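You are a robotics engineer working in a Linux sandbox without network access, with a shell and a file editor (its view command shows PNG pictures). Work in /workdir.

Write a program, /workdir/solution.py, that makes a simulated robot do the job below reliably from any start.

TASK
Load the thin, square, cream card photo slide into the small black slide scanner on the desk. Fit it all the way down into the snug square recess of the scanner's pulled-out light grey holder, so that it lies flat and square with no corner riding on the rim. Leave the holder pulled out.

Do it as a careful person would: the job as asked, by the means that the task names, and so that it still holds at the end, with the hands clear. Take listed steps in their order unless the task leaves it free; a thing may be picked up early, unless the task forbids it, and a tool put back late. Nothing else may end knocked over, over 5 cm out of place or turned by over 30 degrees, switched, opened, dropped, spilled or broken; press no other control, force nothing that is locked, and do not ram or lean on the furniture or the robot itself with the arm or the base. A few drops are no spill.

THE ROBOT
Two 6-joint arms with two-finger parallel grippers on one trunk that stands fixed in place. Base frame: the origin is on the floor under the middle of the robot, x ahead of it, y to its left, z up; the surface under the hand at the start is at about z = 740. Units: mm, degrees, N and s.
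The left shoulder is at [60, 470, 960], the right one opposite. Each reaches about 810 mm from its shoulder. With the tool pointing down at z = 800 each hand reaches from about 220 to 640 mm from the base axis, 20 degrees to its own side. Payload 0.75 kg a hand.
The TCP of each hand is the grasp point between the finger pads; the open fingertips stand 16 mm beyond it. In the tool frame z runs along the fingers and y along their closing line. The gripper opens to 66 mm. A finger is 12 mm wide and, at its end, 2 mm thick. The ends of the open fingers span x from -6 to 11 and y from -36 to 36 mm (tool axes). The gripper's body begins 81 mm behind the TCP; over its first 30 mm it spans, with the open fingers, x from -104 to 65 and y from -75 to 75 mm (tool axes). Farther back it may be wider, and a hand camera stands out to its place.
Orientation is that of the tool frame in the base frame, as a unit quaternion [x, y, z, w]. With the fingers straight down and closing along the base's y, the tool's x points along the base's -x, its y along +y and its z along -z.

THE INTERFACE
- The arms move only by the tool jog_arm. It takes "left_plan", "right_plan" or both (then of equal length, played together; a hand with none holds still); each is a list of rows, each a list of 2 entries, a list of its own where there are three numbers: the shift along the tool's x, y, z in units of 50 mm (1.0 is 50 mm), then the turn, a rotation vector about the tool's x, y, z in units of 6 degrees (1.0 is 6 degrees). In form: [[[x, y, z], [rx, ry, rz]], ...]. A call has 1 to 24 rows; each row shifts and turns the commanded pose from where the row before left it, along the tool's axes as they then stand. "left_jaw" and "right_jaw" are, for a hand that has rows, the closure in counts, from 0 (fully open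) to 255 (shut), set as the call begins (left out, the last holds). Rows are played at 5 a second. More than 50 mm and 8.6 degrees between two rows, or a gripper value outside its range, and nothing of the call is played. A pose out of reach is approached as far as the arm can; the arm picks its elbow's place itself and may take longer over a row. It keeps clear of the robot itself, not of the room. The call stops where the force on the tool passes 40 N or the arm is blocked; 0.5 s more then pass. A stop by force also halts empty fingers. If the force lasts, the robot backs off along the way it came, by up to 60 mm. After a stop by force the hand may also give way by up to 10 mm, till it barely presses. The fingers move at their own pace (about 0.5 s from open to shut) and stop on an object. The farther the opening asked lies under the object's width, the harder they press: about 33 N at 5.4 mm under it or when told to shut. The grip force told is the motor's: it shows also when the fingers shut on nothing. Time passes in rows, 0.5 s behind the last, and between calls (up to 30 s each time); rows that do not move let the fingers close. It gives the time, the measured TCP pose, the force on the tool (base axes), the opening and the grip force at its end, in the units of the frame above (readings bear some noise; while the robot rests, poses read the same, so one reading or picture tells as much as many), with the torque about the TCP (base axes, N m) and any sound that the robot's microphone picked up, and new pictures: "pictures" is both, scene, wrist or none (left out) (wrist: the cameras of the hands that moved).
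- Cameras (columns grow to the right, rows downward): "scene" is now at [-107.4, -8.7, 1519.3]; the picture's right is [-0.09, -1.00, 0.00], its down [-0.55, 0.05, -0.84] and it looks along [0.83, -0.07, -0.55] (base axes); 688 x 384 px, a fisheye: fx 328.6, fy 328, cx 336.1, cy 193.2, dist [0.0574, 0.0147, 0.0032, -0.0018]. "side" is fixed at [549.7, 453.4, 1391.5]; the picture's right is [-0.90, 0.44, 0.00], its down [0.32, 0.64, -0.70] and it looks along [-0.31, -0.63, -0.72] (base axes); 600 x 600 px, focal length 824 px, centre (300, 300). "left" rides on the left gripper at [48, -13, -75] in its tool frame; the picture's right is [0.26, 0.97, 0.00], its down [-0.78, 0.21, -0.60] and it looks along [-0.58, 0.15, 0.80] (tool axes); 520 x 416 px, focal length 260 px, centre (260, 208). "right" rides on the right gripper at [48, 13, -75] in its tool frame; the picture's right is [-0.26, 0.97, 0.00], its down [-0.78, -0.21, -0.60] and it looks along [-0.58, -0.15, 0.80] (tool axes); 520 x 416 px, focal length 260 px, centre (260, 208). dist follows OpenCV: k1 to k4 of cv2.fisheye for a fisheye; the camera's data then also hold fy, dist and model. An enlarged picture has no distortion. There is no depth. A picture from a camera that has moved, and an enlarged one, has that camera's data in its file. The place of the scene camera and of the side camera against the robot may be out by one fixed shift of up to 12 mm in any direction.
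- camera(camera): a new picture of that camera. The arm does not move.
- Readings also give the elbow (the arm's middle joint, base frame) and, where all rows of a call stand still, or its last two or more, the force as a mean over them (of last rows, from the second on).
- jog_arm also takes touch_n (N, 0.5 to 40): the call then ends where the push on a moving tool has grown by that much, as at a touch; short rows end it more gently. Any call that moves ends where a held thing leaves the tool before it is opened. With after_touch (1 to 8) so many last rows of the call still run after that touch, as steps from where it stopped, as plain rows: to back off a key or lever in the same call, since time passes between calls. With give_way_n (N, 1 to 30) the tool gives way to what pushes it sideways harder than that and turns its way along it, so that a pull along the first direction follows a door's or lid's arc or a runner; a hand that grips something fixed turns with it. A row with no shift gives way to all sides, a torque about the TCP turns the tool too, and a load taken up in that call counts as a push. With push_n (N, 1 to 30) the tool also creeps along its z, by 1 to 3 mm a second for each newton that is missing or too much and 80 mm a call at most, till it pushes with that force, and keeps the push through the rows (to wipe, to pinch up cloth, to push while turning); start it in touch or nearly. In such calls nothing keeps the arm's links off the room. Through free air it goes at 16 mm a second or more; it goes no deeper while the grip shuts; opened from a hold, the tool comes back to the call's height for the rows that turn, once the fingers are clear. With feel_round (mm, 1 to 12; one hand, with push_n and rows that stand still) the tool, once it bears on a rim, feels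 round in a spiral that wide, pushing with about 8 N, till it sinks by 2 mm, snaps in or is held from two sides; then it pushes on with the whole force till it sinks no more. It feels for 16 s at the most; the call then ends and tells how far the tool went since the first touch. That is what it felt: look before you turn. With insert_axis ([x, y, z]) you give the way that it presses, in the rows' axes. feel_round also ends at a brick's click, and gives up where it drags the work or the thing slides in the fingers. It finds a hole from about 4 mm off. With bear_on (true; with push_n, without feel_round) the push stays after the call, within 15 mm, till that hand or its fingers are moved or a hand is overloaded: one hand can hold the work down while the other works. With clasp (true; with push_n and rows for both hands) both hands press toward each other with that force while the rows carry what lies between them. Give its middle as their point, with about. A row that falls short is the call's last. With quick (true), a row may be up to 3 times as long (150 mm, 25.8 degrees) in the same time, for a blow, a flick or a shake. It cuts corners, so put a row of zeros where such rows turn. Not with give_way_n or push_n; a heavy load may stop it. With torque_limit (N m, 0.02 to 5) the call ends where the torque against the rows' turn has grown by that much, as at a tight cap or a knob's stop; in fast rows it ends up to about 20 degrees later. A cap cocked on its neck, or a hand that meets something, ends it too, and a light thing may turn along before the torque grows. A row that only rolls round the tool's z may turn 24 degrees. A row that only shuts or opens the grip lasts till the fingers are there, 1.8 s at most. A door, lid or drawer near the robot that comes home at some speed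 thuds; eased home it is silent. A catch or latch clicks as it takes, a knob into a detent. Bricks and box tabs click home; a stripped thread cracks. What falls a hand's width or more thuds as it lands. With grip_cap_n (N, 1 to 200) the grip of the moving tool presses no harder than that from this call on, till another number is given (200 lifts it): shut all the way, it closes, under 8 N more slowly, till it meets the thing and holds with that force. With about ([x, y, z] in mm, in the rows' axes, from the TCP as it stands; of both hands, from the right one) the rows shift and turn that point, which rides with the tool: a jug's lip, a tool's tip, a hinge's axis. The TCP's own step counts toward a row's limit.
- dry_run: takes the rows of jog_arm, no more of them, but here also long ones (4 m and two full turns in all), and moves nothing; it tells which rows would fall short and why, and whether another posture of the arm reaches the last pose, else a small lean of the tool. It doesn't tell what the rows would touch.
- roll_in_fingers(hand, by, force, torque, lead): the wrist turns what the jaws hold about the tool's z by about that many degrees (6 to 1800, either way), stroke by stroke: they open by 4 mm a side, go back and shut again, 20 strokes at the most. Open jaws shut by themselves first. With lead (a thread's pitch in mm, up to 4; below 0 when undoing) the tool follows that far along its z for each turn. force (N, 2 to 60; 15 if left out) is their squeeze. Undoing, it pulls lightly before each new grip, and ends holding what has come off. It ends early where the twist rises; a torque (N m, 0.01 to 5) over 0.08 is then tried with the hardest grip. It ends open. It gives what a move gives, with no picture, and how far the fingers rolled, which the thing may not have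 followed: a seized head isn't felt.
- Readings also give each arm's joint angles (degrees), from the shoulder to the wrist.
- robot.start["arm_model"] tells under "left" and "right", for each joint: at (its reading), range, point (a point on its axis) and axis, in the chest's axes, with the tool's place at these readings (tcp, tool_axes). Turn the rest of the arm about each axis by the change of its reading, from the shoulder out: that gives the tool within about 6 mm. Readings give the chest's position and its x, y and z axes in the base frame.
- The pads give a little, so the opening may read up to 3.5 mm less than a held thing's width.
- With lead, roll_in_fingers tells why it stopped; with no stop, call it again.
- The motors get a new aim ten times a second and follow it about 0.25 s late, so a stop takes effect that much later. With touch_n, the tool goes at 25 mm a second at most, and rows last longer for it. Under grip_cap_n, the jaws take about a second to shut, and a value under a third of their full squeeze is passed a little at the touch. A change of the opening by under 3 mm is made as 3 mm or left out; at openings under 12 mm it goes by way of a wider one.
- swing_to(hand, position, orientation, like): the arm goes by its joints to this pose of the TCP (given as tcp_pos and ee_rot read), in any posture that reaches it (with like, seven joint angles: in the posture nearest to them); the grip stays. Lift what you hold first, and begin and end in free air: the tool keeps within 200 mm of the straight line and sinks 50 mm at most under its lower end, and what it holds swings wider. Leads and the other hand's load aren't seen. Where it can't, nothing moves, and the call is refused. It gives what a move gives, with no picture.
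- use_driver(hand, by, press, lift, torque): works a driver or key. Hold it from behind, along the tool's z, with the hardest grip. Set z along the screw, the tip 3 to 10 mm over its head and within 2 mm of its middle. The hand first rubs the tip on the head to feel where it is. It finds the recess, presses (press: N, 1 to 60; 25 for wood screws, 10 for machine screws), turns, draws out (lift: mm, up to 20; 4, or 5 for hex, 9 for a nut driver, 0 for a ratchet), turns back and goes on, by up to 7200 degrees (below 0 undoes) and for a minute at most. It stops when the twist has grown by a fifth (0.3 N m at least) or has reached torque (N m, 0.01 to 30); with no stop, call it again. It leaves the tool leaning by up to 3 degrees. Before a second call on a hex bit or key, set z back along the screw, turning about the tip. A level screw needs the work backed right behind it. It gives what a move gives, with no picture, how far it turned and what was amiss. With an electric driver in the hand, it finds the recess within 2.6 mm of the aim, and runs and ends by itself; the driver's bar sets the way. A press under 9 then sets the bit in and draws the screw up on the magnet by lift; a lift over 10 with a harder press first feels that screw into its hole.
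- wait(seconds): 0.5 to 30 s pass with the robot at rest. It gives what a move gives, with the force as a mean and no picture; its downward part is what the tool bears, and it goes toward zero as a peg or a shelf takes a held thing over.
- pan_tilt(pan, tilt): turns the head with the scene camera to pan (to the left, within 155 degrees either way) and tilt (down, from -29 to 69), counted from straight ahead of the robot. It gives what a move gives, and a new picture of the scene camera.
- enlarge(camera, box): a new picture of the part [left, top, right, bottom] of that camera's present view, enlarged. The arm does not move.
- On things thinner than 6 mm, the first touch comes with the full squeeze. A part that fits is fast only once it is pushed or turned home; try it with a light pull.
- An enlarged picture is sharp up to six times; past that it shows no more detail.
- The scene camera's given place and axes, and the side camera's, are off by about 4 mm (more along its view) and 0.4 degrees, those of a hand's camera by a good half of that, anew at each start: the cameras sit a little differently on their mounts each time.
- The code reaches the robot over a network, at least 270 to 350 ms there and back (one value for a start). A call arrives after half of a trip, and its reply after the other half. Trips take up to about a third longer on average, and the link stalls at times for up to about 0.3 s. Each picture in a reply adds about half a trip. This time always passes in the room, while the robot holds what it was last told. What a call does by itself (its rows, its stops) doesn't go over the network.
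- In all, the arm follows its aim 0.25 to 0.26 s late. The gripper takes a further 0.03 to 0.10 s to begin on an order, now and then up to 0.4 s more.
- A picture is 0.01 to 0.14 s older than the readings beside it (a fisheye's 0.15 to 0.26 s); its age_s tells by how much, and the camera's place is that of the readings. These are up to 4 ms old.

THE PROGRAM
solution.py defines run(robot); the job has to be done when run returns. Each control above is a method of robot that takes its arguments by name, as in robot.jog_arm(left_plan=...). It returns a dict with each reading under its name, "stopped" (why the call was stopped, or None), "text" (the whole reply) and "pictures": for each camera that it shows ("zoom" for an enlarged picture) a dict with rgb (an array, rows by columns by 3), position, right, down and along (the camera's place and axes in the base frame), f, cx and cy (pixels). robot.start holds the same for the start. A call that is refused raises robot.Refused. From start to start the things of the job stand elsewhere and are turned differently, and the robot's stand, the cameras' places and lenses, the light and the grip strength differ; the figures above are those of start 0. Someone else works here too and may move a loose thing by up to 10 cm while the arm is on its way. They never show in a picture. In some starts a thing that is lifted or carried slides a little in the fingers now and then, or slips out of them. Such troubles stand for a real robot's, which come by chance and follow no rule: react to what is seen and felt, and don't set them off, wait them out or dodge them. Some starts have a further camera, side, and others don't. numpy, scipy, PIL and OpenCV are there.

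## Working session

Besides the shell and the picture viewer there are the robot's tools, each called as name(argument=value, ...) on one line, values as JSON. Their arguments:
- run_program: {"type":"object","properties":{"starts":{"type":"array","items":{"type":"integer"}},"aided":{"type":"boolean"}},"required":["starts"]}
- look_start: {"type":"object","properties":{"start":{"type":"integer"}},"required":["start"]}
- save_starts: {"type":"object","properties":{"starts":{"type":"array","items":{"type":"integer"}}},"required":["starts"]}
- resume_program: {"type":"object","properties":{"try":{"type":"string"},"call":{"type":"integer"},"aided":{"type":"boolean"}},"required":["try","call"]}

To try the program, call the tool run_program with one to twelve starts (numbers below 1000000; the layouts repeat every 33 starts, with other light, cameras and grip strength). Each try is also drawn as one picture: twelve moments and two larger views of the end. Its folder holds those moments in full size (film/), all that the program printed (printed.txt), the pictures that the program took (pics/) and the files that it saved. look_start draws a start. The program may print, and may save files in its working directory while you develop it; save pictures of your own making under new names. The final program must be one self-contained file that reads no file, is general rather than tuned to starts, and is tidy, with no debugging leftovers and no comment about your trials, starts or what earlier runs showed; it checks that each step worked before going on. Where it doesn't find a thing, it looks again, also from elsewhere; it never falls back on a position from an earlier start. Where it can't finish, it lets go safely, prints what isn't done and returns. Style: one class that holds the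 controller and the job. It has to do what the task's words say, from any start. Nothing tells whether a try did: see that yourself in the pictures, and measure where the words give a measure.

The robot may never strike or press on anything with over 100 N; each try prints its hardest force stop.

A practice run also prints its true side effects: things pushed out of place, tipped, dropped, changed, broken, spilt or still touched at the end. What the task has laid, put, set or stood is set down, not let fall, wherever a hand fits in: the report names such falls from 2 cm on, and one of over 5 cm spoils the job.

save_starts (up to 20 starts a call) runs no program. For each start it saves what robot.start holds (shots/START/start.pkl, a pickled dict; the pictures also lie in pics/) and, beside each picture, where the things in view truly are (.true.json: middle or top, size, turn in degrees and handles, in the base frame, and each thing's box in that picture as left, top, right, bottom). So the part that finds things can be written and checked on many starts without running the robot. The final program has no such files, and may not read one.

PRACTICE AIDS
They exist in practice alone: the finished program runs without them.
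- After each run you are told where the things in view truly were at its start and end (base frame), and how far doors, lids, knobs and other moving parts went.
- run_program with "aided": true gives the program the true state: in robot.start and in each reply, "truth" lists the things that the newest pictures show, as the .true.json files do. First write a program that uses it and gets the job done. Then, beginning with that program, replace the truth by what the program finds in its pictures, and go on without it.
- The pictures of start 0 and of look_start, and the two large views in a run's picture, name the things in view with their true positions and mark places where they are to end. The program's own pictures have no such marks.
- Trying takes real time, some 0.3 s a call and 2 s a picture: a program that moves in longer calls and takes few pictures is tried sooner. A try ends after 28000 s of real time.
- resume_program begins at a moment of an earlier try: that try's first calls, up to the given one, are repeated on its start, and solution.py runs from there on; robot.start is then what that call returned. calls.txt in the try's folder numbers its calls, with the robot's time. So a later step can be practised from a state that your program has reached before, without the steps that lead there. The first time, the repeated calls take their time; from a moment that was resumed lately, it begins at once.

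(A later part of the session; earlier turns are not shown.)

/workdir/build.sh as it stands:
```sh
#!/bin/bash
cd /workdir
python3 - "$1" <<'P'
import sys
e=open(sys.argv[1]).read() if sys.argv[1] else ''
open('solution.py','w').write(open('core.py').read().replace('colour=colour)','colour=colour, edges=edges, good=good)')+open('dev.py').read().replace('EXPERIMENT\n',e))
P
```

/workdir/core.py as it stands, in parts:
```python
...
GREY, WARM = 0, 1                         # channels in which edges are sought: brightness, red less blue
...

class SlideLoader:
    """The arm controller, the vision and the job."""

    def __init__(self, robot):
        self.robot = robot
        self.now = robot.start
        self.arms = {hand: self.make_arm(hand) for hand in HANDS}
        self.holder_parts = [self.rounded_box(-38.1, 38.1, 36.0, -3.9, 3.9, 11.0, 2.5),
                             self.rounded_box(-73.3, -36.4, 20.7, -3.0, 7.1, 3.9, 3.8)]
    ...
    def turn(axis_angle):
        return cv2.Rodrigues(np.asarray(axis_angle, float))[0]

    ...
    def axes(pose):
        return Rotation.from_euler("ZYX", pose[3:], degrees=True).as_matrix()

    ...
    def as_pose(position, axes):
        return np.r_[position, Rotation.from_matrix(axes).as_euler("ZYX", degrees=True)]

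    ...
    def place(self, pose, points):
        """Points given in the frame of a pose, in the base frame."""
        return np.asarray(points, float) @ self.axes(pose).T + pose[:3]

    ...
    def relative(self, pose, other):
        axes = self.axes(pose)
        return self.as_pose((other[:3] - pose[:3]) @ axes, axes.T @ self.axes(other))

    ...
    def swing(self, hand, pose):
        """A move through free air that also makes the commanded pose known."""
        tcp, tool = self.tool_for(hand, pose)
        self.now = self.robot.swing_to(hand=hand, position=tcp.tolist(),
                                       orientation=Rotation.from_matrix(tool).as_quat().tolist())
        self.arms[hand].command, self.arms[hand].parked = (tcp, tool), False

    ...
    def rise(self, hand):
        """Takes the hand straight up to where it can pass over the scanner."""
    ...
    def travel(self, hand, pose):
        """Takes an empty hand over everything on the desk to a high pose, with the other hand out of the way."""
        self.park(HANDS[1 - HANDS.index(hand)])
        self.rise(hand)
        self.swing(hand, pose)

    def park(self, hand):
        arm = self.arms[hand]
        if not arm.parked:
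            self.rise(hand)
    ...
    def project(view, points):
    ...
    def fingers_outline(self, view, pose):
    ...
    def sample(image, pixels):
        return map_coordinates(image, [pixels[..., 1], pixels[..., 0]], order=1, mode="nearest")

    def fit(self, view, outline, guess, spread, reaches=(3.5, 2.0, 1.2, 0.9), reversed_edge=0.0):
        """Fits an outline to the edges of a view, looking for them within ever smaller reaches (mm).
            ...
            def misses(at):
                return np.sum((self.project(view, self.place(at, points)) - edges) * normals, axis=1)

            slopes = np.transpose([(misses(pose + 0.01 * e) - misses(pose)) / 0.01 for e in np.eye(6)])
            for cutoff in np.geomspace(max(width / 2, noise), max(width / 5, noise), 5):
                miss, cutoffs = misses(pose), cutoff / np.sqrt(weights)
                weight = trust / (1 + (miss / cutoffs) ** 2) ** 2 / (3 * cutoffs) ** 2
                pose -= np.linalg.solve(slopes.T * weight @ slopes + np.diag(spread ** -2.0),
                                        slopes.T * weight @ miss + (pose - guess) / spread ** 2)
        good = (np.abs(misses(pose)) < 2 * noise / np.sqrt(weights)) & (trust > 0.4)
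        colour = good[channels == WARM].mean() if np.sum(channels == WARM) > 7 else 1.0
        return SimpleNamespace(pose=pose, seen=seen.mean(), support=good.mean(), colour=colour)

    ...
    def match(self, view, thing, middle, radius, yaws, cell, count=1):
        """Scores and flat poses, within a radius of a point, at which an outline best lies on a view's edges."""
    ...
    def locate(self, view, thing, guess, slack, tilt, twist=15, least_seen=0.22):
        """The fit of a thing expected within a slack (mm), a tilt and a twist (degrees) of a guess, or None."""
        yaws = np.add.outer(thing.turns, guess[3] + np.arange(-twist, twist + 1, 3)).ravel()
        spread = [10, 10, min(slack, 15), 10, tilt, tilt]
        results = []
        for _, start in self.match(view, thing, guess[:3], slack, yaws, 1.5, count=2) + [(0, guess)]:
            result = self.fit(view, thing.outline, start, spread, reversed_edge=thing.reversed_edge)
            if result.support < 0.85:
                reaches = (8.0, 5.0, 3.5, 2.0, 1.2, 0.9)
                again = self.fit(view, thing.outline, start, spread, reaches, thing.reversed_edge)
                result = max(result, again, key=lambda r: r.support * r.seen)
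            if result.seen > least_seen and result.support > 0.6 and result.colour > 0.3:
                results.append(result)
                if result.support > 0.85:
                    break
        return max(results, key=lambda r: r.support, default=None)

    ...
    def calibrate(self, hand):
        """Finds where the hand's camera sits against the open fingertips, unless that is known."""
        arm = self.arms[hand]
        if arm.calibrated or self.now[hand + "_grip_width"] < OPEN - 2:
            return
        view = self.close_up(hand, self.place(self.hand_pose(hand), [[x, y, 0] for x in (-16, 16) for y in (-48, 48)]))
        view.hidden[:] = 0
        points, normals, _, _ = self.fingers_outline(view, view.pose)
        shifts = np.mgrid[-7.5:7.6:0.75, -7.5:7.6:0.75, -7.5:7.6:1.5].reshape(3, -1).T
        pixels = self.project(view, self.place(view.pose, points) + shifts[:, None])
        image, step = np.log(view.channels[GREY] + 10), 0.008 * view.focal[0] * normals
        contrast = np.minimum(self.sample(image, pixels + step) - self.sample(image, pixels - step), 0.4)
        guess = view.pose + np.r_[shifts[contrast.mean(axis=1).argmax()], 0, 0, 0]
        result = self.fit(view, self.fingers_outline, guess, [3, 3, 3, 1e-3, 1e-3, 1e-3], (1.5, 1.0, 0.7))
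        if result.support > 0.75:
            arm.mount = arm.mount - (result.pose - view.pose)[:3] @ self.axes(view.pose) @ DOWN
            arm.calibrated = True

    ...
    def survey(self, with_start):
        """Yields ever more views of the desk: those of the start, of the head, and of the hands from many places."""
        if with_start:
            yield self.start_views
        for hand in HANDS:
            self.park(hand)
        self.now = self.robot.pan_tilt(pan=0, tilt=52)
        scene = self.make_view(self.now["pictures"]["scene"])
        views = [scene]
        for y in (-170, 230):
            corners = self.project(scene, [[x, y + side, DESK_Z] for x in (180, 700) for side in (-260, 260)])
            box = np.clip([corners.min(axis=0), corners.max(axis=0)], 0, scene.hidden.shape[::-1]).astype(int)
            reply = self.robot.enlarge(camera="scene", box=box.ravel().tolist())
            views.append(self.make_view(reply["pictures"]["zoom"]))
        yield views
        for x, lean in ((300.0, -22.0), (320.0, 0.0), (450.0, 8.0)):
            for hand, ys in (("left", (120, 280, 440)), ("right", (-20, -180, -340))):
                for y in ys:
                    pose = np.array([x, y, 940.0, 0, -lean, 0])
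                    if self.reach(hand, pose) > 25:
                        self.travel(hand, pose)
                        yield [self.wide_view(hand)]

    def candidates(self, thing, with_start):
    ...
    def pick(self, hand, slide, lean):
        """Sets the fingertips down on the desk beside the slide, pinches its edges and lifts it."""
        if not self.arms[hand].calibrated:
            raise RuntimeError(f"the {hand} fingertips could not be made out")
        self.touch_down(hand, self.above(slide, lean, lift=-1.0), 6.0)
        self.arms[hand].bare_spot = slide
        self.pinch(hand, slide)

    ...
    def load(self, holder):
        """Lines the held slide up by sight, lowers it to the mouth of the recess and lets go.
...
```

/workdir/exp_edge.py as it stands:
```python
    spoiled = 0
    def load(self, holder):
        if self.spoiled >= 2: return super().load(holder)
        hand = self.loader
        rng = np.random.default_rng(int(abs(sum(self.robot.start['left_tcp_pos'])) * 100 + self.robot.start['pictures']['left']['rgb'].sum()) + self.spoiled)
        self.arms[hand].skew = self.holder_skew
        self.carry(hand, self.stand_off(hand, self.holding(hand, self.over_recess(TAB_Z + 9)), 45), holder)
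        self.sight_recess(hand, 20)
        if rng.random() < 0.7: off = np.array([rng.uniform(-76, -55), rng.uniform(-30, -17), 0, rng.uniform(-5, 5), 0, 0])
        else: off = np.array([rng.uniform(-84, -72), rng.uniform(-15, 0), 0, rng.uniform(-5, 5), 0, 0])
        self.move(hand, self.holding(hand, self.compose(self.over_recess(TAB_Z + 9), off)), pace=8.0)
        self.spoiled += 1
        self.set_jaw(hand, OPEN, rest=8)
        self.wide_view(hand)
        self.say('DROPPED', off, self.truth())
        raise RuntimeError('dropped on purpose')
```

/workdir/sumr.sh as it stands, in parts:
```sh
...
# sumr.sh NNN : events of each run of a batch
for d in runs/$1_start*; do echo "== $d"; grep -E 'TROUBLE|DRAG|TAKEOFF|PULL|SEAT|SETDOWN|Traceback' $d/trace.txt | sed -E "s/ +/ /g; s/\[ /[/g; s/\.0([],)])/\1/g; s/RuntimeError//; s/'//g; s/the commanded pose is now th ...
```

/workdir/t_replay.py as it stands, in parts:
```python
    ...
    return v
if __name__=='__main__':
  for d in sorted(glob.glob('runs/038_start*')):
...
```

View /workdir/pics/a.png

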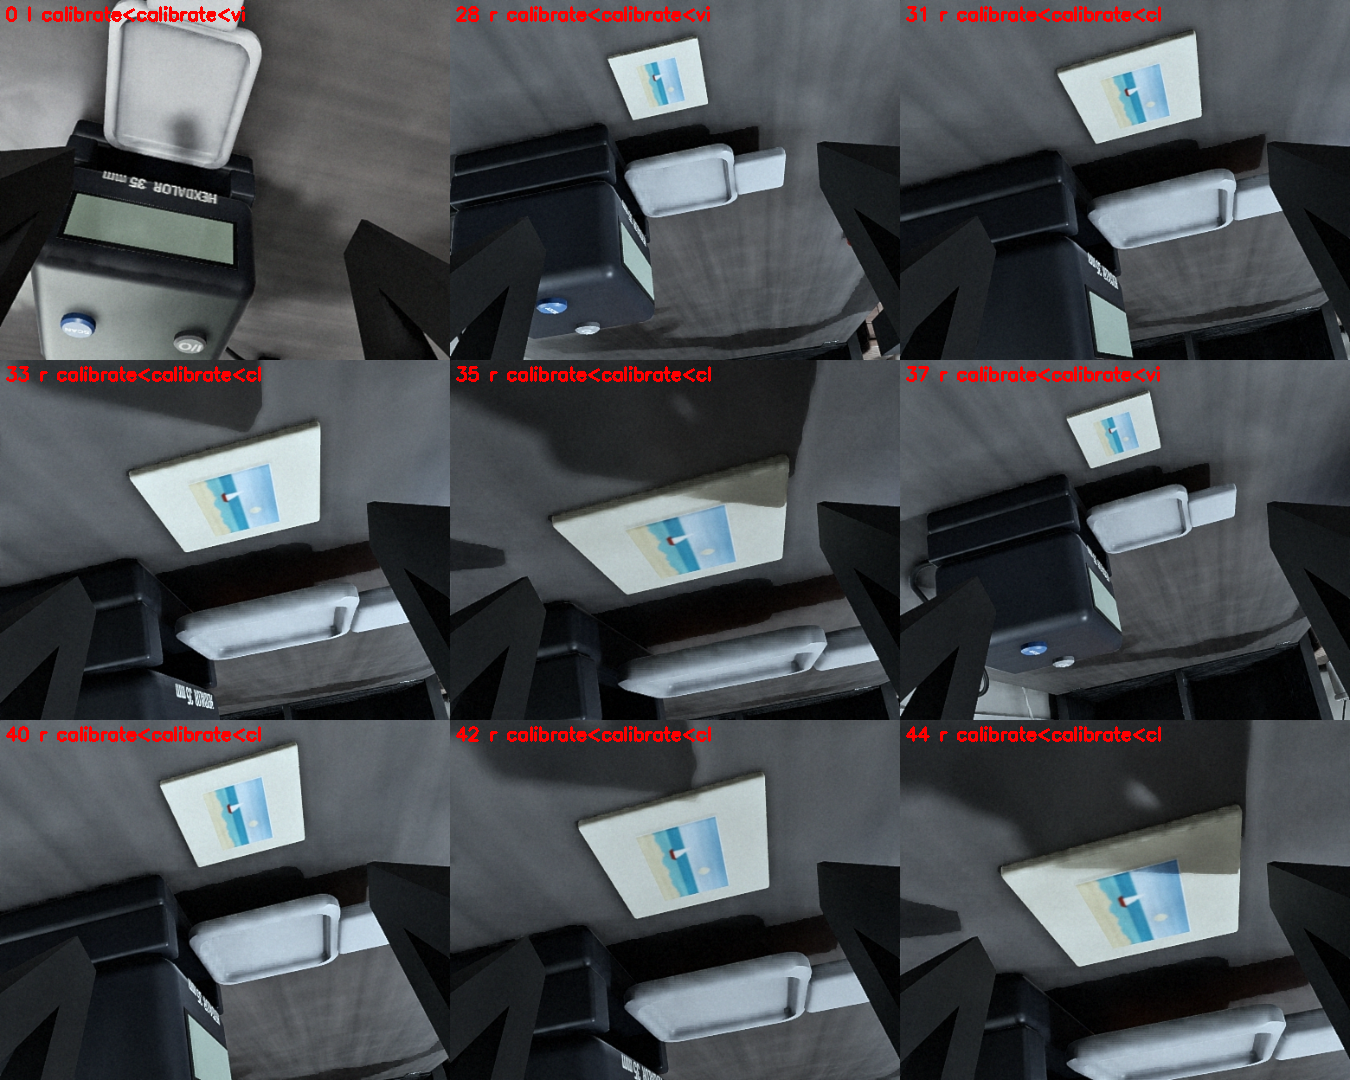

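```bash
cd /workdir && grep -E 'calibrate' runs/044_start231/trace.txt | sed -E 's/ +/ /g'; python3 - <<'E'
import pickle,cv2,numpy as np
from types import SimpleNamespace
log=pickle.load(open('runs/044_start231/log.pkl','rb'))
es=[(i,e) for i,e in enumerate(log) if 'calibrate' in e['tag']]
ims=[]
for i,e in es[:9]:
    im=cv2.resize(e['view'].rgb[...,::-1].copy(),(400,320)); cv2.putText(im,f"{i} {e['tag'][:24]}",(5,20),0,0.6,(0,0,255),2); ims.append(im)
while len(ims)%4: ims.append(np.zeros_like(ims[0]))
cv2.imwrite('pics/a.png',np.vstack([np.hstack(ims[i:i+4]) for i in range(0,len(ims),4)]))
E
```

```text
 5.0 calibrate left False [ 47.7 -13.6 -74.7]
 9.3 calibrate left False [ 47.7 -13.6 -74.7]
 12.7 calibrate left False [ 47.7 -13.6 -74.7]
 23.6 calibrate right True [ 48.5 11.2 -73.2]
 64.0 calibrate left False [ 47.7 -13.6 -74.7]
 68.7 calibrate left False [ 47.7 -13.6 -74.7]
 72.1 calibrate left False [ 47.7 -13.6 -74.7]
 75.6 calibrate left True [ 46.3 -13.1 -71.5]
```

View /workdir/pics/a.png

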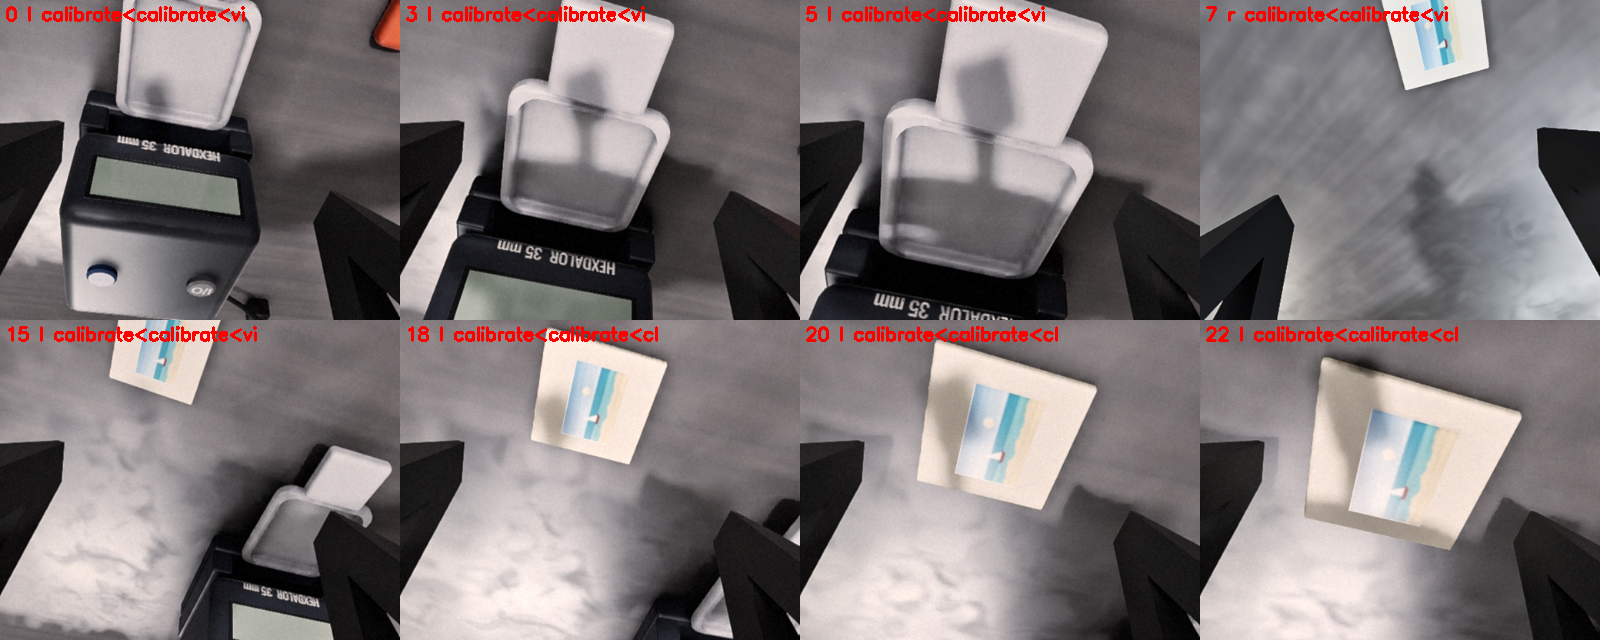

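```bash
cd /workdir && cat > t_cal.py <<'E'
import pickle,cv2,numpy as np,sys,importlib
from types import SimpleNamespace
np.set_printoptions(precision=2,suppress=True)
src=open('core.py').read().replace('colour=colour)','colour=colour, edges=edges, good=good, miss=misses(pose)/scale)')
g={}; exec(src,g)
S=g['SlideLoader']; s=S.__new__(S); GREY=0
def prep(e):
    view=e['view']; c=view.rgb.astype(np.float32)
    view.channels=(cv2.GaussianBlur(c.mean(axis=2),(0,0),0.7),cv2.GaussianBlur(c[...,0]-c[...,2],(0,0),1.0)); view.hidden=np.zeros(c.shape[:2],np.uint8); return view
def coarse(view):
    points, normals, _, _ = s.fingers_outline(view, view.pose)
    shifts = np.mgrid[-7.5:7.6:0.75, -7.5:7.6:0.75, -7.5:7.6:1.5].reshape(3, -1).T
    pixels = s.project(view, s.place(view.pose, points) + shifts[:, None])
    image, step = np.log(view.channels[GREY] + 10), 0.008 * view.focal[0] * normals
    contrast = np.minimum(s.sample(image, pixels + step) - s.sample(image, pixels - step), 0.4)
    return view.pose + np.r_[shifts[contrast.mean(axis=1).argmax()], 0, 0, 0]
if __name__=='__main__':
    log=pickle.load(open(sys.argv[1]+'/log.pkl','rb')); ims=[]
    for i,e in enumerate(log):
        if 'calibrate' not in e['tag']: continue
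        view=prep(e); guess=coarse(view)
        r=s.fit(view, s.fingers_outline, guess, [3, 3, 3, 1e-3, 1e-3, 1e-3], (1.5, 1.0, 0.7))
        print(i,view.hand,(guess-view.pose)[:3]@s.axes(view.pose),(r.pose-view.pose)[:3]@s.axes(view.pose),'seen %.2f sup %.2f'%(r.seen,r.support), 'open',view.opening)
        im=view.rgb[...,::-1].copy(); k=2; im=cv2.resize((255*(im/255.)**0.6).astype(np.uint8),None,fx=k,fy=k)
        for p in s.project(view,s.place(r.pose,s.fingers_outline(view,r.pose)[0])): cv2.circle(im,tuple(int(v) for v in (p+.5)*k),1,(255,128,0),-1)
        for p,ok in zip(r.edges,r.good): cv2.circle(im,tuple(int(v) for v in (p+.5)*k),1,(0,255,0) if ok else (0,0,255),-1)
        ims.append(im)
    im=ims[int(sys.argv[2])]; print(im.shape); cv2.imwrite('pics/a.png',im[im.shape[0]//4:])
E
python3 t_cal.py runs/044_start231 5
```

```text
0 left [-2.15 -0.78  3.65] [-1.55 -0.76  3.59] seen 0.93 sup 0.68 open 66.1
3 left [-1.59 -0.7   3.41] [-1.26 -0.39  2.88] seen 0.93 sup 0.74 open 66.1
5 left [-1.59 -0.69  3.41] [-1.43 -0.64  3.28] seen 0.93 sup 0.64 open 66.1
7 right [0.58 0.98 1.44] [0.87 0.87 0.79] seen 0.95 sup 0.93 open 66.1
15 left [-2.09 -0.56  5.01] [-1.65 -0.76  3.75] seen 0.93 sup 0.62 open 66.1
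18 left [ 2.87 -2.89 -8.3 ] [ 2.71 -2.81 -8.27] seen 0.98 sup 0.60 open 66.1
20 left [-1.55 -0.78  3.41] [-1.47 -0.64  3.39] seen 0.93 sup 0.64 open 66.1
22 left [-1.56 -0.79  3.4 ] [-1.42 -0.56  3.19] seen 0.93 sup 0.79 open 66.1
(832, 1040, 3)
```

View /workdir/pics/a.png

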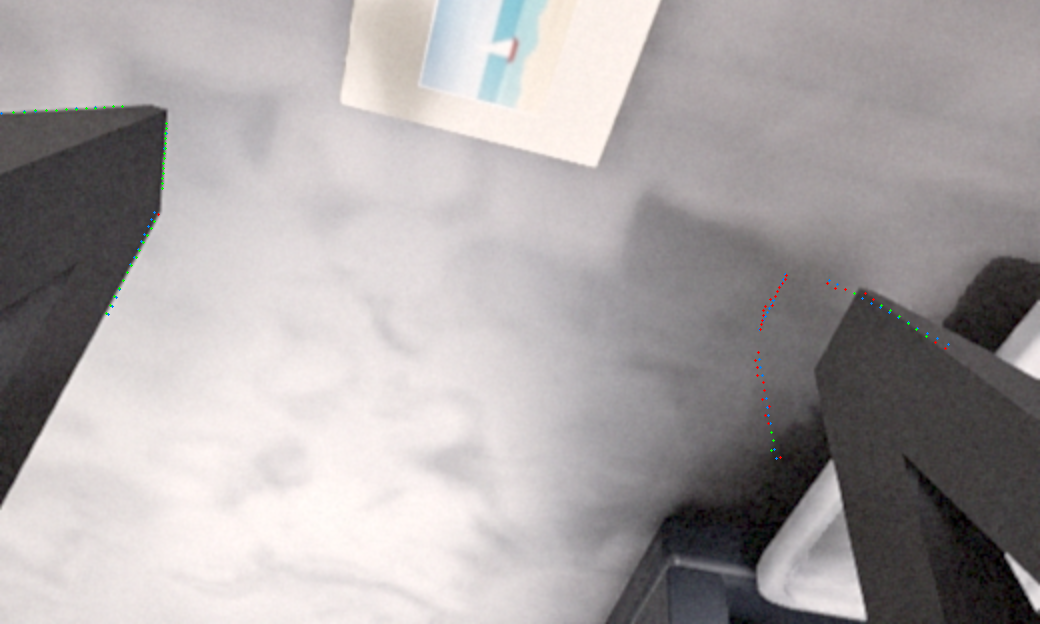

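```bash
cd /workdir && cat > t_cal2.py <<'E'
from t_cal import *
import glob
rows=[]
for d in sorted(glob.glob('runs/03[6-9]_start*')+glob.glob('runs/04[045]_start*')):
    try: log=pickle.load(open(d+'/log.pkl','rb'))
    except Exception: continue
    for i,e in enumerate(log):
        if 'calibrate' not in e['tag']: continue
        view=prep(e); guess=coarse(view)
        r=s.fit(view, s.fingers_outline, guess, [3, 3, 3, 1e-3, 1e-3, 1e-3], (1.5, 1.0, 0.7))
        r2=s.fit(view, s.fingers_outline, guess, [3, 3, 3, 1, 1, 1], (2.0,1.5, 1.0, 0.7))
        rows.append((d[5:],i,view.hand[0],r.support,r2.support,s.relative(view.pose,r.pose)[:3],s.relative(view.pose,r2.pose)))
pickle.dump(rows,open('cal_rows.pkl','wb'))
a=np.array([r[3:5] for r in rows]); print(len(a),np.percentile(a,[0,5,10,25,50,100],axis=0).T)
for r in rows:
    if r[3]<0.83: print(r[0],r[1],r[2],'%.2f %.2f'%r[3:5],np.round(r[5],1),np.round(r[6],1))
ok=[r for r in rows if r[4]>0.85]
print('std',np.std([r[6] for r in ok],axis=0),'mean',np.mean([r[6] for r in ok],axis=0),'diff',np.std([r[6][:3]-r[5] for r in ok],axis=0))
E
time python3 t_cal2.py
```

```text
114 [[0.31 0.61 0.68 0.84 0.94 0.98]
 [0.32 0.64 0.77 0.91 0.95 1.  ]]
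037_start166 0 l 0.70 0.77 [ 1.4  3.3 -0.7] [ 1.2  3.2 -0.6  0.4  0.   0.1]
037_start166 3 l 0.78 0.79 [ 1.5  3.5 -1.2] [ 1.4  3.5 -1.2  0.3  0.1  0.1]
037_start179 5 r 0.79 0.74 [-0.9  0.1 -0.1] [-0.9  0.3  0.1 -0.4 -0.1 -0.2]
037_start190 0 l 0.70 0.70 [ 2.4  0.5 -3.1] [ 2.4  0.5 -3.2  0.  -0.   0.1]
037_start190 6 r 0.83 0.82 [-0.2  0.4 -2. ] [-0.3  0.4 -2.   0.   0.  -0.3]
038_start190 0 l 0.65 0.74 [ 4.6  2.8 -8. ] [ 4.   2.9 -8.3 -0.8  0.   0.3]
038_start190 6 r 0.82 0.82 [-0.2  0.4 -2. ] [-0.3  0.4 -2.   0.   0.  -0.3]
039_start171 0 l 0.82 0.90 [ 2.   1.3 -7.2] [ 2.   1.4 -7.5 -0.   0.1  0.2]
039_start186 0 l 0.82 0.95 [-0.5  0.2  1.4] [-0.4  0.5  0.6 -0.1  0.   0.5]
044_start222 5 r 0.74 0.91 [ 0.4  1.4 -2.1] [ 0.2  1.4 -2.2  0.2  0.  -0.4]
044_start222 8 r 0.80 0.83 [ 0.3  1.4 -2. ] [ 0.2  1.4 -2.1  0.2 -0.  -0.2]
044_start224 5 r 0.78 0.89 [-0.1  0.4  1.9] [-0.   0.3  1.3  0.1 -0.  -0.6]
044_start231 0 l 0.68 0.95 [-1.6 -0.8  3.6] [-1.5 -0.5  2.8 -0.3  0.1  0.5]
044_start231 3 l 0.74 0.96 [-1.3 -0.4  2.9] [-1.5 -0.5  2.7 -0.3  0.   0.5]
044_start231 5 l 0.64 0.95 [-1.4 -0.6  3.3] [-1.5 -0.5  2.6 -0.3  0.   0.5]
044_start231 15 l 0.62 0.87 [-1.6 -0.8  3.8] [-1.6 -0.4  2.9 -0.3 -0.   0.3]
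044_start231 18 l 0.60 0.60 [ 2.7 -2.8 -8.3] [ 2.7 -2.8 -8.3  0.  -0.   0.1]
044_start231 20 l 0.64 0.96 [-1.5 -0.6  3.4] [-1.5 -0.5  2.7 -0.3  0.   0.5]
044_start231 22 l 0.79 0.96 [-1.4 -0.6  3.2] [-1.5 -0.4  2.7 -0.3  0.   0.5]
045_start78 28 r 0.54 0.54 [ 0.  -1.4 -0.5] [ 0.  -1.4 -0.6 -0.1 -0.  -0.1]
045_start78 31 r 0.38 0.38 [-2.8 -2.9  6.3] [-2.8 -2.9  6.4 -0.   0.  -0.1]
045_start78 33 r 0.39 0.40 [ 0.8 -1.  -2.3] [ 0.9 -1.  -2.4 -0.   0.  -0.2]
045_start78 35 r 0.74 0.74 [-0.2 -1.6  0.4] [-0.2 -1.6  0.3  0.   0.1 -0.2]
045_start78 37 r 0.65 0.66 [ 0.  -1.4 -0.4] [ 0.  -1.4 -0.3 -0.   0.  -0.2]
045_start78 40 r 0.31 0.32 [-3.1 -2.5  7.6] [-3.1 -2.5  7.6 -0.  -0.  -0.2]
045_start78 42 r 0.42 0.42 [9.7 6.8 0.2] [ 9.7  6.8  0.2 -0.1 -0.  -0.1]
045_start78 44 r 0.76 0.78 [-0.2 -1.6  0.4] [-0.2 -1.6  0.3  0.1  0.1 -0.2]
std [1.89 1.68 2.27 0.17 0.05 0.35] mean [ 0.25 -0.17 -0.99  0.02  0.02  0.08] diff [0.06 0.09 0.2 ]
real	0m20.605s
user	0m12.170s
sys	0m8.269s
```

```bash
cd /workdir && cat > t_cal3.py <<'E'
from t_cal import *
import glob,collections
def coarse2(view,mode):
    points, normals, _, _ = s.fingers_outline(view, view.pose)
    shifts = np.mgrid[-7.5:7.6:0.75, -7.5:7.6:0.75, -7.5:7.6:1.5].reshape(3, -1).T
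    pixels = s.project(view, s.place(view.pose, points) + shifts[:, None])
    image, step = np.log(view.channels[GREY] + 10), 0.008 * view.focal[0] * normals
    c = s.sample(image, pixels + step) - s.sample(image, pixels - step)
    return [view.pose + np.r_[shifts[np.minimum(c,cap).mean(axis=1).argmax()], 0, 0, 0] for cap in (0.4,0.25,0.15)]+[view.pose + np.r_[shifts[np.clip(c,0,0.4).__pow__(0.5).mean(axis=1).argmax()], 0, 0, 0]]
rows=[]
for d in sorted(glob.glob('runs/03[4-9]_start*')+glob.glob('runs/04[045]_start*')):
    try: log=pickle.load(open(d+'/log.pkl','rb'))
    except Exception: continue
    for i,e in enumerate(log):
        if 'calibrate' not in e['tag']: continue
        view=prep(e)
        rs=[s.fit(view, s.fingers_outline, g_, [3, 3, 3, 1, 1, 1], (2.0,1.5, 1.0, 0.7)) for g_ in coarse2(view,0)]
        rows.append((d[5:],i,view.hand[0],[r.support for r in rs],[s.relative(view.pose,r.pose)[:3] for r in rs]))
a=np.array([r[3] for r in rows]); print(len(a),(a>0.8).sum(axis=0))
for r in rows:
    if min(r[3])<0.8: print(r[0],r[1],r[2],np.array(r[3]),*[np.round(p,0).astype(int) for p in r[4]])
E
time python3 t_cal3.py
```

```text
131 [117 117 117 118]
037_start166 0 l [0.77 0.77 0.77 0.78] [ 1  3 -1] [ 1  3 -1] [ 1  3 -1] [ 1  3 -1]
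037_start166 3 l [0.79 0.79 0.79 0.79] [ 1  4 -1] [ 1  4 -1] [ 1  4 -1] [ 1  4 -1]
037_start179 5 r [0.74 0.75 0.74 0.77] [-1  0  0] [-4  3  6] [-1  0  0] [-1  0  0]
037_start190 0 l [0.7  0.7  0.7  0.75] [ 2  0 -3] [ 2  0 -3] [ 2  0 -3] [ 4  3 -8]
038_start190 0 l [0.74 0.79 0.79 0.77] [ 4  3 -8] [ 3  1 -4] [ 3  1 -4] [ 3  1 -4]
044_start231 18 l [0.6  0.62 0.62 0.81] [ 3 -3 -8] [ 3 -3 -8] [ 3 -3 -8] [-2  0  3]
045_start78 28 r [0.54 0.54 0.42 0.54] [ 0 -1 -1] [ 0 -1 -1] [-2 -3  5] [ 0 -1 -1]
045_start78 31 r [0.38 0.37 0.37 0.46] [-3 -3  6] [-3 -3  7] [-3 -3  7] [ 0 -1 -1]
045_start78 33 r [0.4  0.35 0.29 0.4 ] [ 1 -1 -2] [-3 -3  7] [-3 -1 -3] [ 1 -1 -2]
045_start78 35 r [0.74 0.74 0.74 0.74] [ 0 -2  0] [ 0 -2  0] [ 0 -2  0] [ 0 -2  0]
045_start78 37 r [0.66 0.65 0.65 0.66] [ 0 -1  0] [ 0 -1  0] [ 0 -1  0] [ 0 -1  0]
045_start78 40 r [0.32 0.32 0.32 0.32] [-3 -2  8] [-3 -2  8] [-3 -3  8] [-3 -2  8]
045_start78 42 r [0.42 0.42 0.43 0.38] [10  7  0] [10  7  0] [10  7 -1] [ 2  0 -6]
045_start78 44 r [0.78 0.78 0.78 0.78] [ 0 -2  0] [ 0 -2  0] [ 0 -2  0] [ 0 -2  0]
real	0m22.352s
user	0m18.291s
sys	0m4.113s
```

```bash
cd /workdir && python3 - <<'E'
s=open('core.py').read()
def rep(a,b):
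    global s
    assert s.count(a)==1,(s.count(a),a)
    s=s.replace(a,b)
rep('''[3, 3, 3, 1e-3, 1e-3, 1e-3], (1.5, 1.0, 0.7))
        if result.support > 0.75:''','''[3, 3, 3, 1, 1, 1], (2.0, 1.5, 1.0, 0.7))
        if result.support > 0.8:''')
rep('''        """Finds where the hand's camera sits against the open fingertips, unless that is known."""
''','''        """Finds where the hand's camera sits against the open fingertips, unless that is known.

        The dark fingers do not show against everything, so this is tried wherever the hand stops.
        """
''')
rep('''        self.rise(hand)
        self.swing(hand, pose)

    def park''','''        self.rise(hand)
        self.calibrate(hand)
        self.swing(hand, pose)
        self.calibrate(hand)

    def park''')
rep('''        self.travel(hand, pose)
        self.calibrate(hand)
        sightings =''','''        self.travel(hand, pose)
        sightings =''')
rep('''        self.travel(hand, pose)
        self.calibrate(hand)
        view =''','''        self.travel(hand, pose)
        view =''')
rep('''        if not self.arms[hand].calibrated:
            raise RuntimeError(f"the {hand} fingertips could not be made out")
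''','')
rep('''        for _, start in self.match(view, thing, guess[:3], slack, yaws, 1.5, count=2) + [(0, guess)]:
''','''        for _, flat in self.match(view, thing, guess[:3], slack, yaws, 1.5, count=2) + [(0, guess)]:
            start = self.as_pose(flat[:3], self.axes(guess) @ self.turn([0, 0, np.radians(flat[3] - guess[3])]))
''')
open('core.py','w').write(s)
E
grep -n "def locate" -A18 core.py; ./build.sh exp_edge.py
```

```text
548:    def locate(self, view, thing, guess, slack, tilt, twist=15, least_seen=0.22):
549-        """The fit of a thing expected within a slack (mm), a tilt and a twist (degrees) of a guess, or None."""
550-        yaws = np.add.outer(thing.turns, guess[3] + np.arange(-twist, twist + 1, 3)).ravel()
551-        spread = [10, 10, min(slack, 15), 10, tilt, tilt]
552-        results = []
553-        for _, flat in self.match(view, thing, guess[:3], slack, yaws, 1.5, count=2) + [(0, guess)]:
554-            start = self.as_pose(flat[:3], self.axes(guess) @ self.turn([0, 0, np.radians(flat[3] - guess[3])]))
555-            result = self.fit(view, thing.outline, start, spread, reversed_edge=thing.reversed_edge)
556-            if result.support < 0.85:
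557-                reaches = (8.0, 5.0, 3.5, 2.0, 1.2, 0.9)
558-                again = self.fit(view, thing.outline, start, spread, reaches, thing.reversed_edge)
559-                result = max(result, again, key=lambda r: r.support * r.seen)
560-            if result.seen > least_seen and result.support > 0.6 and result.colour > 0.3:
561-                results.append(result)
562-                if result.support > 0.85:
563-                    break
564-        return max(results, key=lambda r: r.support, default=None)
565-
566-    def footprint(self, thing, pose, margin):
```

```bash
cd /workdir && python3 - <<'E'
s=open('exp_edge.py').read()
s=s.replace("if rng.random() < 0.7: off = np.array([rng.uniform(-76, -55), rng.uniform(-30, -17)","if rng.random() < 0.35: off = np.array([rng.uniform(-66, -56), rng.uniform(-25, -21)").replace("rng.uniform(-84, -72), rng.uniform(-15, 0)","rng.uniform(-79, -75), rng.uniform(-8, 2)")
open('exp_edge.py','w').write(s)
E
./build.sh exp_edge.py
```

```text
(no output)
```

run_program(starts=[44,78,11,12,29,110], aided=true)

```text
start 44: the program ran to its end; ended at 206 s after 120 calls; force stops 0; side effects: none; picture: runs/046_start44/film.png
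truly, at the start (base frame, mm): beach slide middle [280.0, 22.0, 741.0], turned -106.0 degrees; slide scanner holder well top [430.0, 100.0, 762.0], turned -90.0 degrees; wireless memory key middle [347.0, 300.0, 747.0], turned -90.0 degrees; slide scanner holder middle [412.0, 100.0, 764.0], slid to 85.0 (shut 0.0, open 85.0); slide scanner middle [525.0, 100.0, 795.0], turned -90.0 degrees; slide scanner cord middle [661.0, 191.0, 784.0]
truly, at the end (base frame, mm): beach slide middle [429.0, 101.0, 765.0], turned -90.0 degrees; slide scanner holder well top [430.0, 101.0, 762.0], turned -91.0 degrees; wireless memory key middle [347.0, 300.0, 747.0], turned -90.0 degrees; slide scanner power button middle [520.0, 130.0, 851.0], slid to -0.0 (shut 0.0, open 3.0); slide scanner holder middle [412.0, 102.0, 764.0], slid to 84.7 (shut 0.0, open 85.0); slide scanner scan button middle [520.0, 70.0, 851.0], slid to -0.0 (shut 0.0, open 3.0); slide scanner middle [525.0, 100.0, 795.0], turned -91.0 degrees; slide scanner cord middle [661.0, 191.0, 784.0]
truly, parts that move: slide scanner holder slides from 0 (shut) to 85 (open) mm: 85 at the start, 84.7 to 85 on the way, 84.7 at the end; slide scanner power button slides from 0 (shut) to 3 (open) mm: -0 at the start, -0 to -0 on the way, -0 at the end; slide scanner scan button slides from 0 (shut) to 3 (open) mm: -0 at the start, -0 to -0 on the way, -0 at the end
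Trouble: dropped on purpose
Trouble: the slide is no longer where it was
Trouble: dropped on purpose
The slide lies flat and square in the recess.

start 78: the program ran to its end; ended at 285 s after 164 calls; force stops 0; side effects: none; picture: runs/046_start78/film.png
truly, at the start (base frame, mm): beach slide middle [264.0, -21.0, 741.0], turned 119.0 degrees; slide scanner holder well top [430.0, 50.0, 762.0], turned -90.0 degrees; slide scanner scan button middle [520.0, 20.0, 851.0], slid to -0.0 (shut 0.0, open 3.0); slide scanner holder middle [412.0, 50.0, 764.0], slid to 85.0 (shut 0.0, open 85.0); wireless memory key middle [250.0, 250.0, 747.0], turned -90.0 degrees; slide scanner middle [525.0, 50.0, 795.0], turned -90.0 degrees; slide scanner cord middle [661.0, 141.0, 784.0]
truly, at the end (base frame, mm): beach slide middle [432.0, 52.0, 765.0], turned 90.0 degrees; slide scanner holder well top [432.0, 50.0, 762.0], turned -90.0 degrees; wireless memory key middle [250.0, 250.0, 747.0], turned -90.0 degrees; slide scanner power button middle [520.0, 80.0, 851.0], slid to -0.0 (shut 0.0, open 3.0); slide scanner holder middle [414.0, 50.0, 764.0], slid to 82.6 (shut 0.0, open 85.0); slide scanner middle [525.0, 50.0, 795.0], turned -90.0 degrees; slide scanner scan button middle [520.0, 20.0, 851.0], slid to -0.0 (shut 0.0, open 3.0); slide scanner cord middle [661.0, 141.0, 784.0]
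truly, parts that move: slide scanner scan button slides from 0 (shut) to 3 (open) mm: -0 at the start, -0 to -0 on the way, -0 at the end; slide scanner holder slides from 0 (shut) to 85 (open) mm: 85 at the start, 82.6 to 85 on the way, 82.6 at the end; slide scanner power button slides from 0 (shut) to 3 (open) mm: -0 at the start, -0 to -0 on the way, -0 at the end
Trouble: dropped on purpose
Trouble: the left hand met nothing where it should have
Trouble: dropped on purpose
The slide lies flat and square in the recess.

start 11: the program ran to its end; ended at 324 s after 178 calls; force stops 0; side effects: none; picture: runs/046_start11/film.png
truly, at the start (base frame, mm): beach slide middle [280.0, 22.0, 741.0], turned -106.0 degrees; slide scanner holder well top [430.0, 100.0, 762.0], turned -90.0 degrees; slide scanner power button middle [520.0, 130.0, 851.0], slid to -0.0 (shut 0.0, open 3.0); slide scanner scan button middle [520.0, 70.0, 851.0], slid to -0.0 (shut 0.0, open 3.0); slide scanner holder middle [412.0, 100.0, 764.0], slid to 85.0 (shut 0.0, open 85.0); wireless memory key middle [347.0, 300.0, 747.0], turned -90.0 degrees; slide scanner middle [525.0, 100.0, 795.0], turned -90.0 degrees; slide scanner cord middle [661.0, 191.0, 784.0]; slide scanner plug middle [720.0, 250.0, 753.0], turned -90.0 degrees
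truly, at the end (base frame, mm): beach slide middle [430.0, 102.0, 765.0], turned -91.0 degrees; slide scanner holder well top [429.0, 102.0, 762.0], turned -91.0 degrees; wireless memory key middle [347.0, 300.0, 747.0], turned -90.0 degrees; slide scanner power button middle [520.0, 130.0, 851.0], slid to -0.0 (shut 0.0, open 3.0); slide scanner holder middle [411.0, 102.0, 764.0], slid to 84.7 (shut 0.0, open 85.0); slide scanner scan button middle [519.0, 70.0, 851.0], slid to -0.0 (shut 0.0, open 3.0); slide scanner middle [524.0, 100.0, 795.0], turned -91.0 degrees; slide scanner cord middle [660.0, 191.0, 784.0]
truly, parts that move: slide scanner power button slides from 0 (shut) to 3 (open) mm: -0 at the start, -0 to -0 on the way, -0 at the end; slide scanner scan button slides from 0 (shut) to 3 (open) mm: -0 at the start, -0 to -0 on the way, -0 at the end; slide scanner holder slides from 0 (shut) to 85 (open) mm: 85 at the start, 84.7 to 85 on the way, 84.7 at the end
Trouble: dropped on purpose
Trouble: dropped on purpose
Trouble: stopped in row 11 (left hand): the held thing left the tool; the commanded pose is now the measured one
The slide lies flat and square in the recess.

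start 12: the program ran to its end; ended at 212 s after 124 calls; force stops 0; side effects: none; picture: runs/046_start12/film.png
truly, at the start (base frame, mm): beach slide middle [264.0, -21.0, 741.0], turned 119.0 degrees; slide scanner holder well top [430.0, 50.0, 762.0], turned -90.0 degrees; slide scanner power button middle [520.0, 80.0, 851.0], slid to -0.0 (shut 0.0, open 3.0); slide scanner scan button middle [520.0, 20.0, 851.0], slid to -0.0 (shut 0.0, open 3.0); slide scanner holder middle [412.0, 50.0, 764.0], slid to 85.0 (shut 0.0, open 85.0); slide scanner middle [525.0, 50.0, 795.0], turned -90.0 degrees; wireless memory key middle [250.0, 250.0, 747.0], turned -90.0 degrees; slide scanner cord middle [661.0, 141.0, 784.0]; slide scanner plug middle [720.0, 200.0, 753.0], turned -90.0 degrees
truly, at the end (base frame, mm): beach slide middle [430.0, 50.0, 765.0], turned 90.0 degrees; slide scanner holder well top [430.0, 50.0, 762.0], turned -90.0 degrees; wireless memory key middle [250.0, 250.0, 747.0], turned -90.0 degrees; slide scanner power button middle [520.0, 80.0, 851.0], slid to -0.0 (shut 0.0, open 3.0); slide scanner holder middle [412.0, 50.0, 764.0], slid to 85.0 (shut 0.0, open 85.0); slide scanner middle [525.0, 50.0, 795.0], turned -90.0 degrees; slide scanner scan button middle [520.0, 20.0, 851.0], slid to -0.0 (shut 0.0, open 3.0); slide scanner cord middle [661.0, 141.0, 784.0]
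truly, parts that move: slide scanner power button slides from 0 (shut) to 3 (open) mm: -0 at the start, -0 to -0 on the way, -0 at the end; slide scanner scan button slides from 0 (shut) to 3 (open) mm: -0 at the start, -0 to -0 on the way, -0 at the end; slide scanner holder slides from 0 (shut) to 85 (open) mm: 85 at the start, 85 to 85 on the way, 85 at the end
Trouble: dropped on purpose
Trouble: dropped on purpose
The slide lies flat and square in the recess.

start 29: the program ran to its end; ended at 255 s after 142 calls; force stops 0; side effects: none; picture: runs/046_start29/film.png
truly, at the start (base frame, mm): beach slide middle [384.0, -10.0, 741.0], turned -34.0 degrees; slide scanner holder well top [530.0, 50.0, 762.0], turned -90.0 degrees; wireless memory key middle [414.0, 250.0, 747.0], turned -90.0 degrees; slide scanner holder middle [512.0, 50.0, 764.0], slid to 85.0 (shut 0.0, open 85.0); slide scanner scan button middle [620.0, 20.0, 851.0], slid to -0.0 (shut 0.0, open 3.0); slide scanner power button middle [620.0, 80.0, 851.0], slid to -0.0 (shut 0.0, open 3.0); slide scanner middle [625.0, 50.0, 795.0], turned -90.0 degrees
truly, at the end (base frame, mm): beach slide middle [529.0, 53.0, 765.0], turned -1.0 degrees; slide scanner holder well top [530.0, 53.0, 762.0], turned -91.0 degrees; wireless memory key middle [414.0, 250.0, 747.0], turned -90.0 degrees; slide scanner power button middle [620.0, 81.0, 851.0], slid to -0.0 (shut 0.0, open 3.0); slide scanner holder middle [512.0, 54.0, 764.0], slid to 84.0 (shut 0.0, open 85.0)
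truly, parts that move: slide scanner holder slides from 0 (shut) to 85 (open) mm: 85 at the start, 83.5 to 85 on the way, 84 at the end; slide scanner scan button slides from 0 (shut) to 3 (open) mm: -0 at the start, -0 to -0 on the way, -0 at the end; slide scanner power button slides from 0 (shut) to 3 (open) mm: -0 at the start, -0 to -0 on the way, -0 at the end
Trouble: dropped on purpose
Trouble: dropped on purpose
The slide lies flat and square in the recess.

start 110: the program ran to its end; ended at 383 s after 206 calls; force stops 0; side effects: none; picture: runs/046_start110/film.png
truly, at the start (base frame, mm): beach slide middle [280.0, 22.0, 741.0], turned -106.0 degrees; slide scanner holder well top [430.0, 100.0, 762.0], turned -90.0 degrees; wireless memory key middle [347.0, 300.0, 747.0], turned -90.0 degrees; slide scanner power button middle [520.0, 130.0, 851.0], slid to -0.0 (shut 0.0, open 3.0); slide scanner holder middle [412.0, 100.0, 764.0], slid to 85.0 (shut 0.0, open 85.0); slide scanner scan button middle [520.0, 70.0, 851.0], slid to -0.0 (shut 0.0, open 3.0); slide scanner middle [525.0, 100.0, 795.0], turned -90.0 degrees; slide scanner cord middle [661.0, 192.0, 784.0]; slide scanner plug middle [720.0, 250.0, 753.0], turned -90.0 degrees
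truly, at the end (base frame, mm): beach slide middle [430.0, 100.0, 765.0], turned -90.0 degrees; slide scanner holder well top [430.0, 100.0, 762.0], turned -90.0 degrees; wireless memory key middle [347.0, 300.0, 747.0], turned -90.0 degrees; slide scanner power button middle [520.0, 130.0, 851.0], slid to -0.0 (shut 0.0, open 3.0); slide scanner holder middle [412.0, 100.0, 764.0], slid to 84.9 (shut 0.0, open 85.0); slide scanner scan button middle [520.0, 70.0, 851.0], slid to -0.0 (shut 0.0, open 3.0); slide scanner middle [525.0, 100.0, 795.0], turned -90.0 degrees; slide scanner cord middle [661.0, 192.0, 784.0]
truly, parts that move: slide scanner power button slides from 0 (shut) to 3 (open) mm: -0 at the start, -0 to -0 on the way, -0 at the end; slide scanner holder slides from 0 (shut) to 85 (open) mm: 85 at the start, 84.9 to 85 on the way, 84.9 at the end; slide scanner scan button slides from 0 (shut) to 3 (open) mm: -0 at the start, -0 to -0 on the way, -0 at the end
Trouble: the slide is no longer where it was
Trouble: stopped in row 15 (left hand): the held thing left the tool; the commanded pose is now the measured one
Trouble: dropped on purpose
Trouble: stopped in row 10 (left hand): the held thing left the tool; the commanded pose is now the measured one
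Trouble: dropped on purpose
The slide lies flat and square in the recess.
```

```bash
cd /workdir && cp final_v1.py solution.py; grep DROPPED runs/046_start*/trace.txt | sed -E 's/ +/ /g; s/runs.046_start//; s/.trace.txt//; s/\.0([],)])/\1/g'; grep -c 'calibrate .* False' runs/046_start*/trace.txt | tr '\n' ' '
```

```text
11: 46.2 DROPPED [-77.8 0.3 0. 1.8 0. 0. ] ([332, 100, 741], -90, 0, [740, 743])
11: 126.8 DROPPED [-61.6 -23.4 0. 3.9 0. 0. ] ([371, 77, 772], -86, 9, [766, 778])
110: 142.8 DROPPED [-75.3 -3.1 0. -4.2 0. 0. ] ([358, 98, 772], -94, 0, [771, 774])
110: 288.6 DROPPED [-75. -4.7 0. -4.1 0. 0. ] ([358, 98, 772], -94, 0, [771, 774])
12: 45.2 DROPPED [-59.2 -22.8 0. -3.1 0. 0. ] ([373, 25, 772], 87, 9, [766, 777])
12: 120.1 DROPPED [-56.7 -24.4 0. -2.6 0. 0. ] ([375, 26, 772], 88, 9, [766, 778])
29: 44.7 DROPPED [-62.6 -22.4 0. -4.4 0. 0. ] ([471, 27, 772], -4, 9, [766, 778])
29: 151.4 DROPPED [-75.4 -5.8 0. -4.6 0. 0. ] ([430, 52, 741], -1, 0, [740, 743])
44: 44.8 DROPPED [-77.9 -2.5 0. -1.6 0. 0. ] ([330, 105, 741], -90, 0, [740, 743])
44: 111.8 DROPPED [-75.4 -4.2 0. 0.3 0. 0. ] ([359, 98, 772], -90, 0, [771, 774])
78: 43.3 DROPPED [-78.5 -1. 0. -3.5 0. 0. ] ([337, 52, 757], 90, 38, [740, 773])
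78: 189.0 DROPPED [-65. -24.6 0. -4.5 0. 0. ] ([367, 4, 741], 90, 0, [740, 743])
runs/046_start11/trace.txt:0 runs/046_start110/trace.txt:0 runs/046_start12/trace.txt:0 runs/046_start29/trace.txt:0 runs/046_start44/trace.txt:0 runs/046_start78/trace.txt:0 
```

```bash
cd /workdir && f() { sed -E 's/ +/ /g; s/\[ /[/g; s/\.0([],)])/\1/g; s/ d\[[^]]*\]//; s/ hand \[.*//' | cut -c1-160; }; awk '$1>=43 && $1<=125' runs/046_start78/trace.txt | grep -vE 'swing|move|spot holder' | f | head -30
```

```text
 43.3 jaw 66.0 65.9 0.2 ([337, 52, 757], 90, 38, [740, 773])
 43.3 DROPPED [-78.5 -1. 0. -3.5 0. 0. ] ([337, 52, 757], 90, 38, [740, 773])
 43.3 TROUBLE RuntimeError('dropped on purpose') ['step', 'fetch', 'load'] ([337, 52, 757], 90, 38, [740, 773])
 45.8 jaw 69.4 65.9 0.0 ([337, 52, 757], 90, 38, [740, 773])
 50.0 jaw 66.0 65.9 0.1 ([337, 52, 757], 90, 38, [740, 773])
 59.5 [13] locate slide None
 59.5 [13] locate slide None
 59.5 [13] locate slide None
 59.5 SEAT None pushed 0.5 ([337, 52, 757], 90, 38, [740, 773])
 59.5 plan_grasp left 1 (46,) None
 59.5 plan_grasp left 9 (33,) None
 59.5 plan_grasp right 9 (33,) None
 59.5 plan_drag left (array([-0.2, -11. , 0. , 93.4, 0. , 0. ]), 10, array([-60., 0., 0., 0., 0., 0.]))
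 66.7 [14] spot slide left ['0.60 [334.3 51.3 752. -89.3]']
 66.7 [15] locate slide None
 66.7 [16] locate slide None
 72.3 [] spot slide None ['0.61 [360.5 44.4 748.4 -90.3]', '0.37 [408.1 41.7 743.2 -96.7]']
 72.3 [] spot slide None ['0.65 [355.4 42.9 754.2 -87.7]']
 72.3 [] spot slide None ['0.62 [354.2 42.7 755.4 -87.7]']
 72.3 plan_grasp left 1 (46,) None
 72.3 plan_grasp left 9 (33,) None
 72.3 plan_grasp right 9 (33,) None
 72.3 plan_drag left (array([0.2, -11. , 0. , 87.7, 0. , 0. ]), 10, array([-60., 0., 0., 0., 0., 0.]))
 78.6 [17] spot slide left ['0.60 [334.2 51.2 752.9 -89.3]']
 78.6 [18] locate slide None
 78.6 [19] locate slide None
 82.3 [20] spot slide left []
 84.9 [21] spot slide left []
 87.5 [22] spot slide left []
 89.8 calibrate right True [46.9 14.2 -73.1]
```

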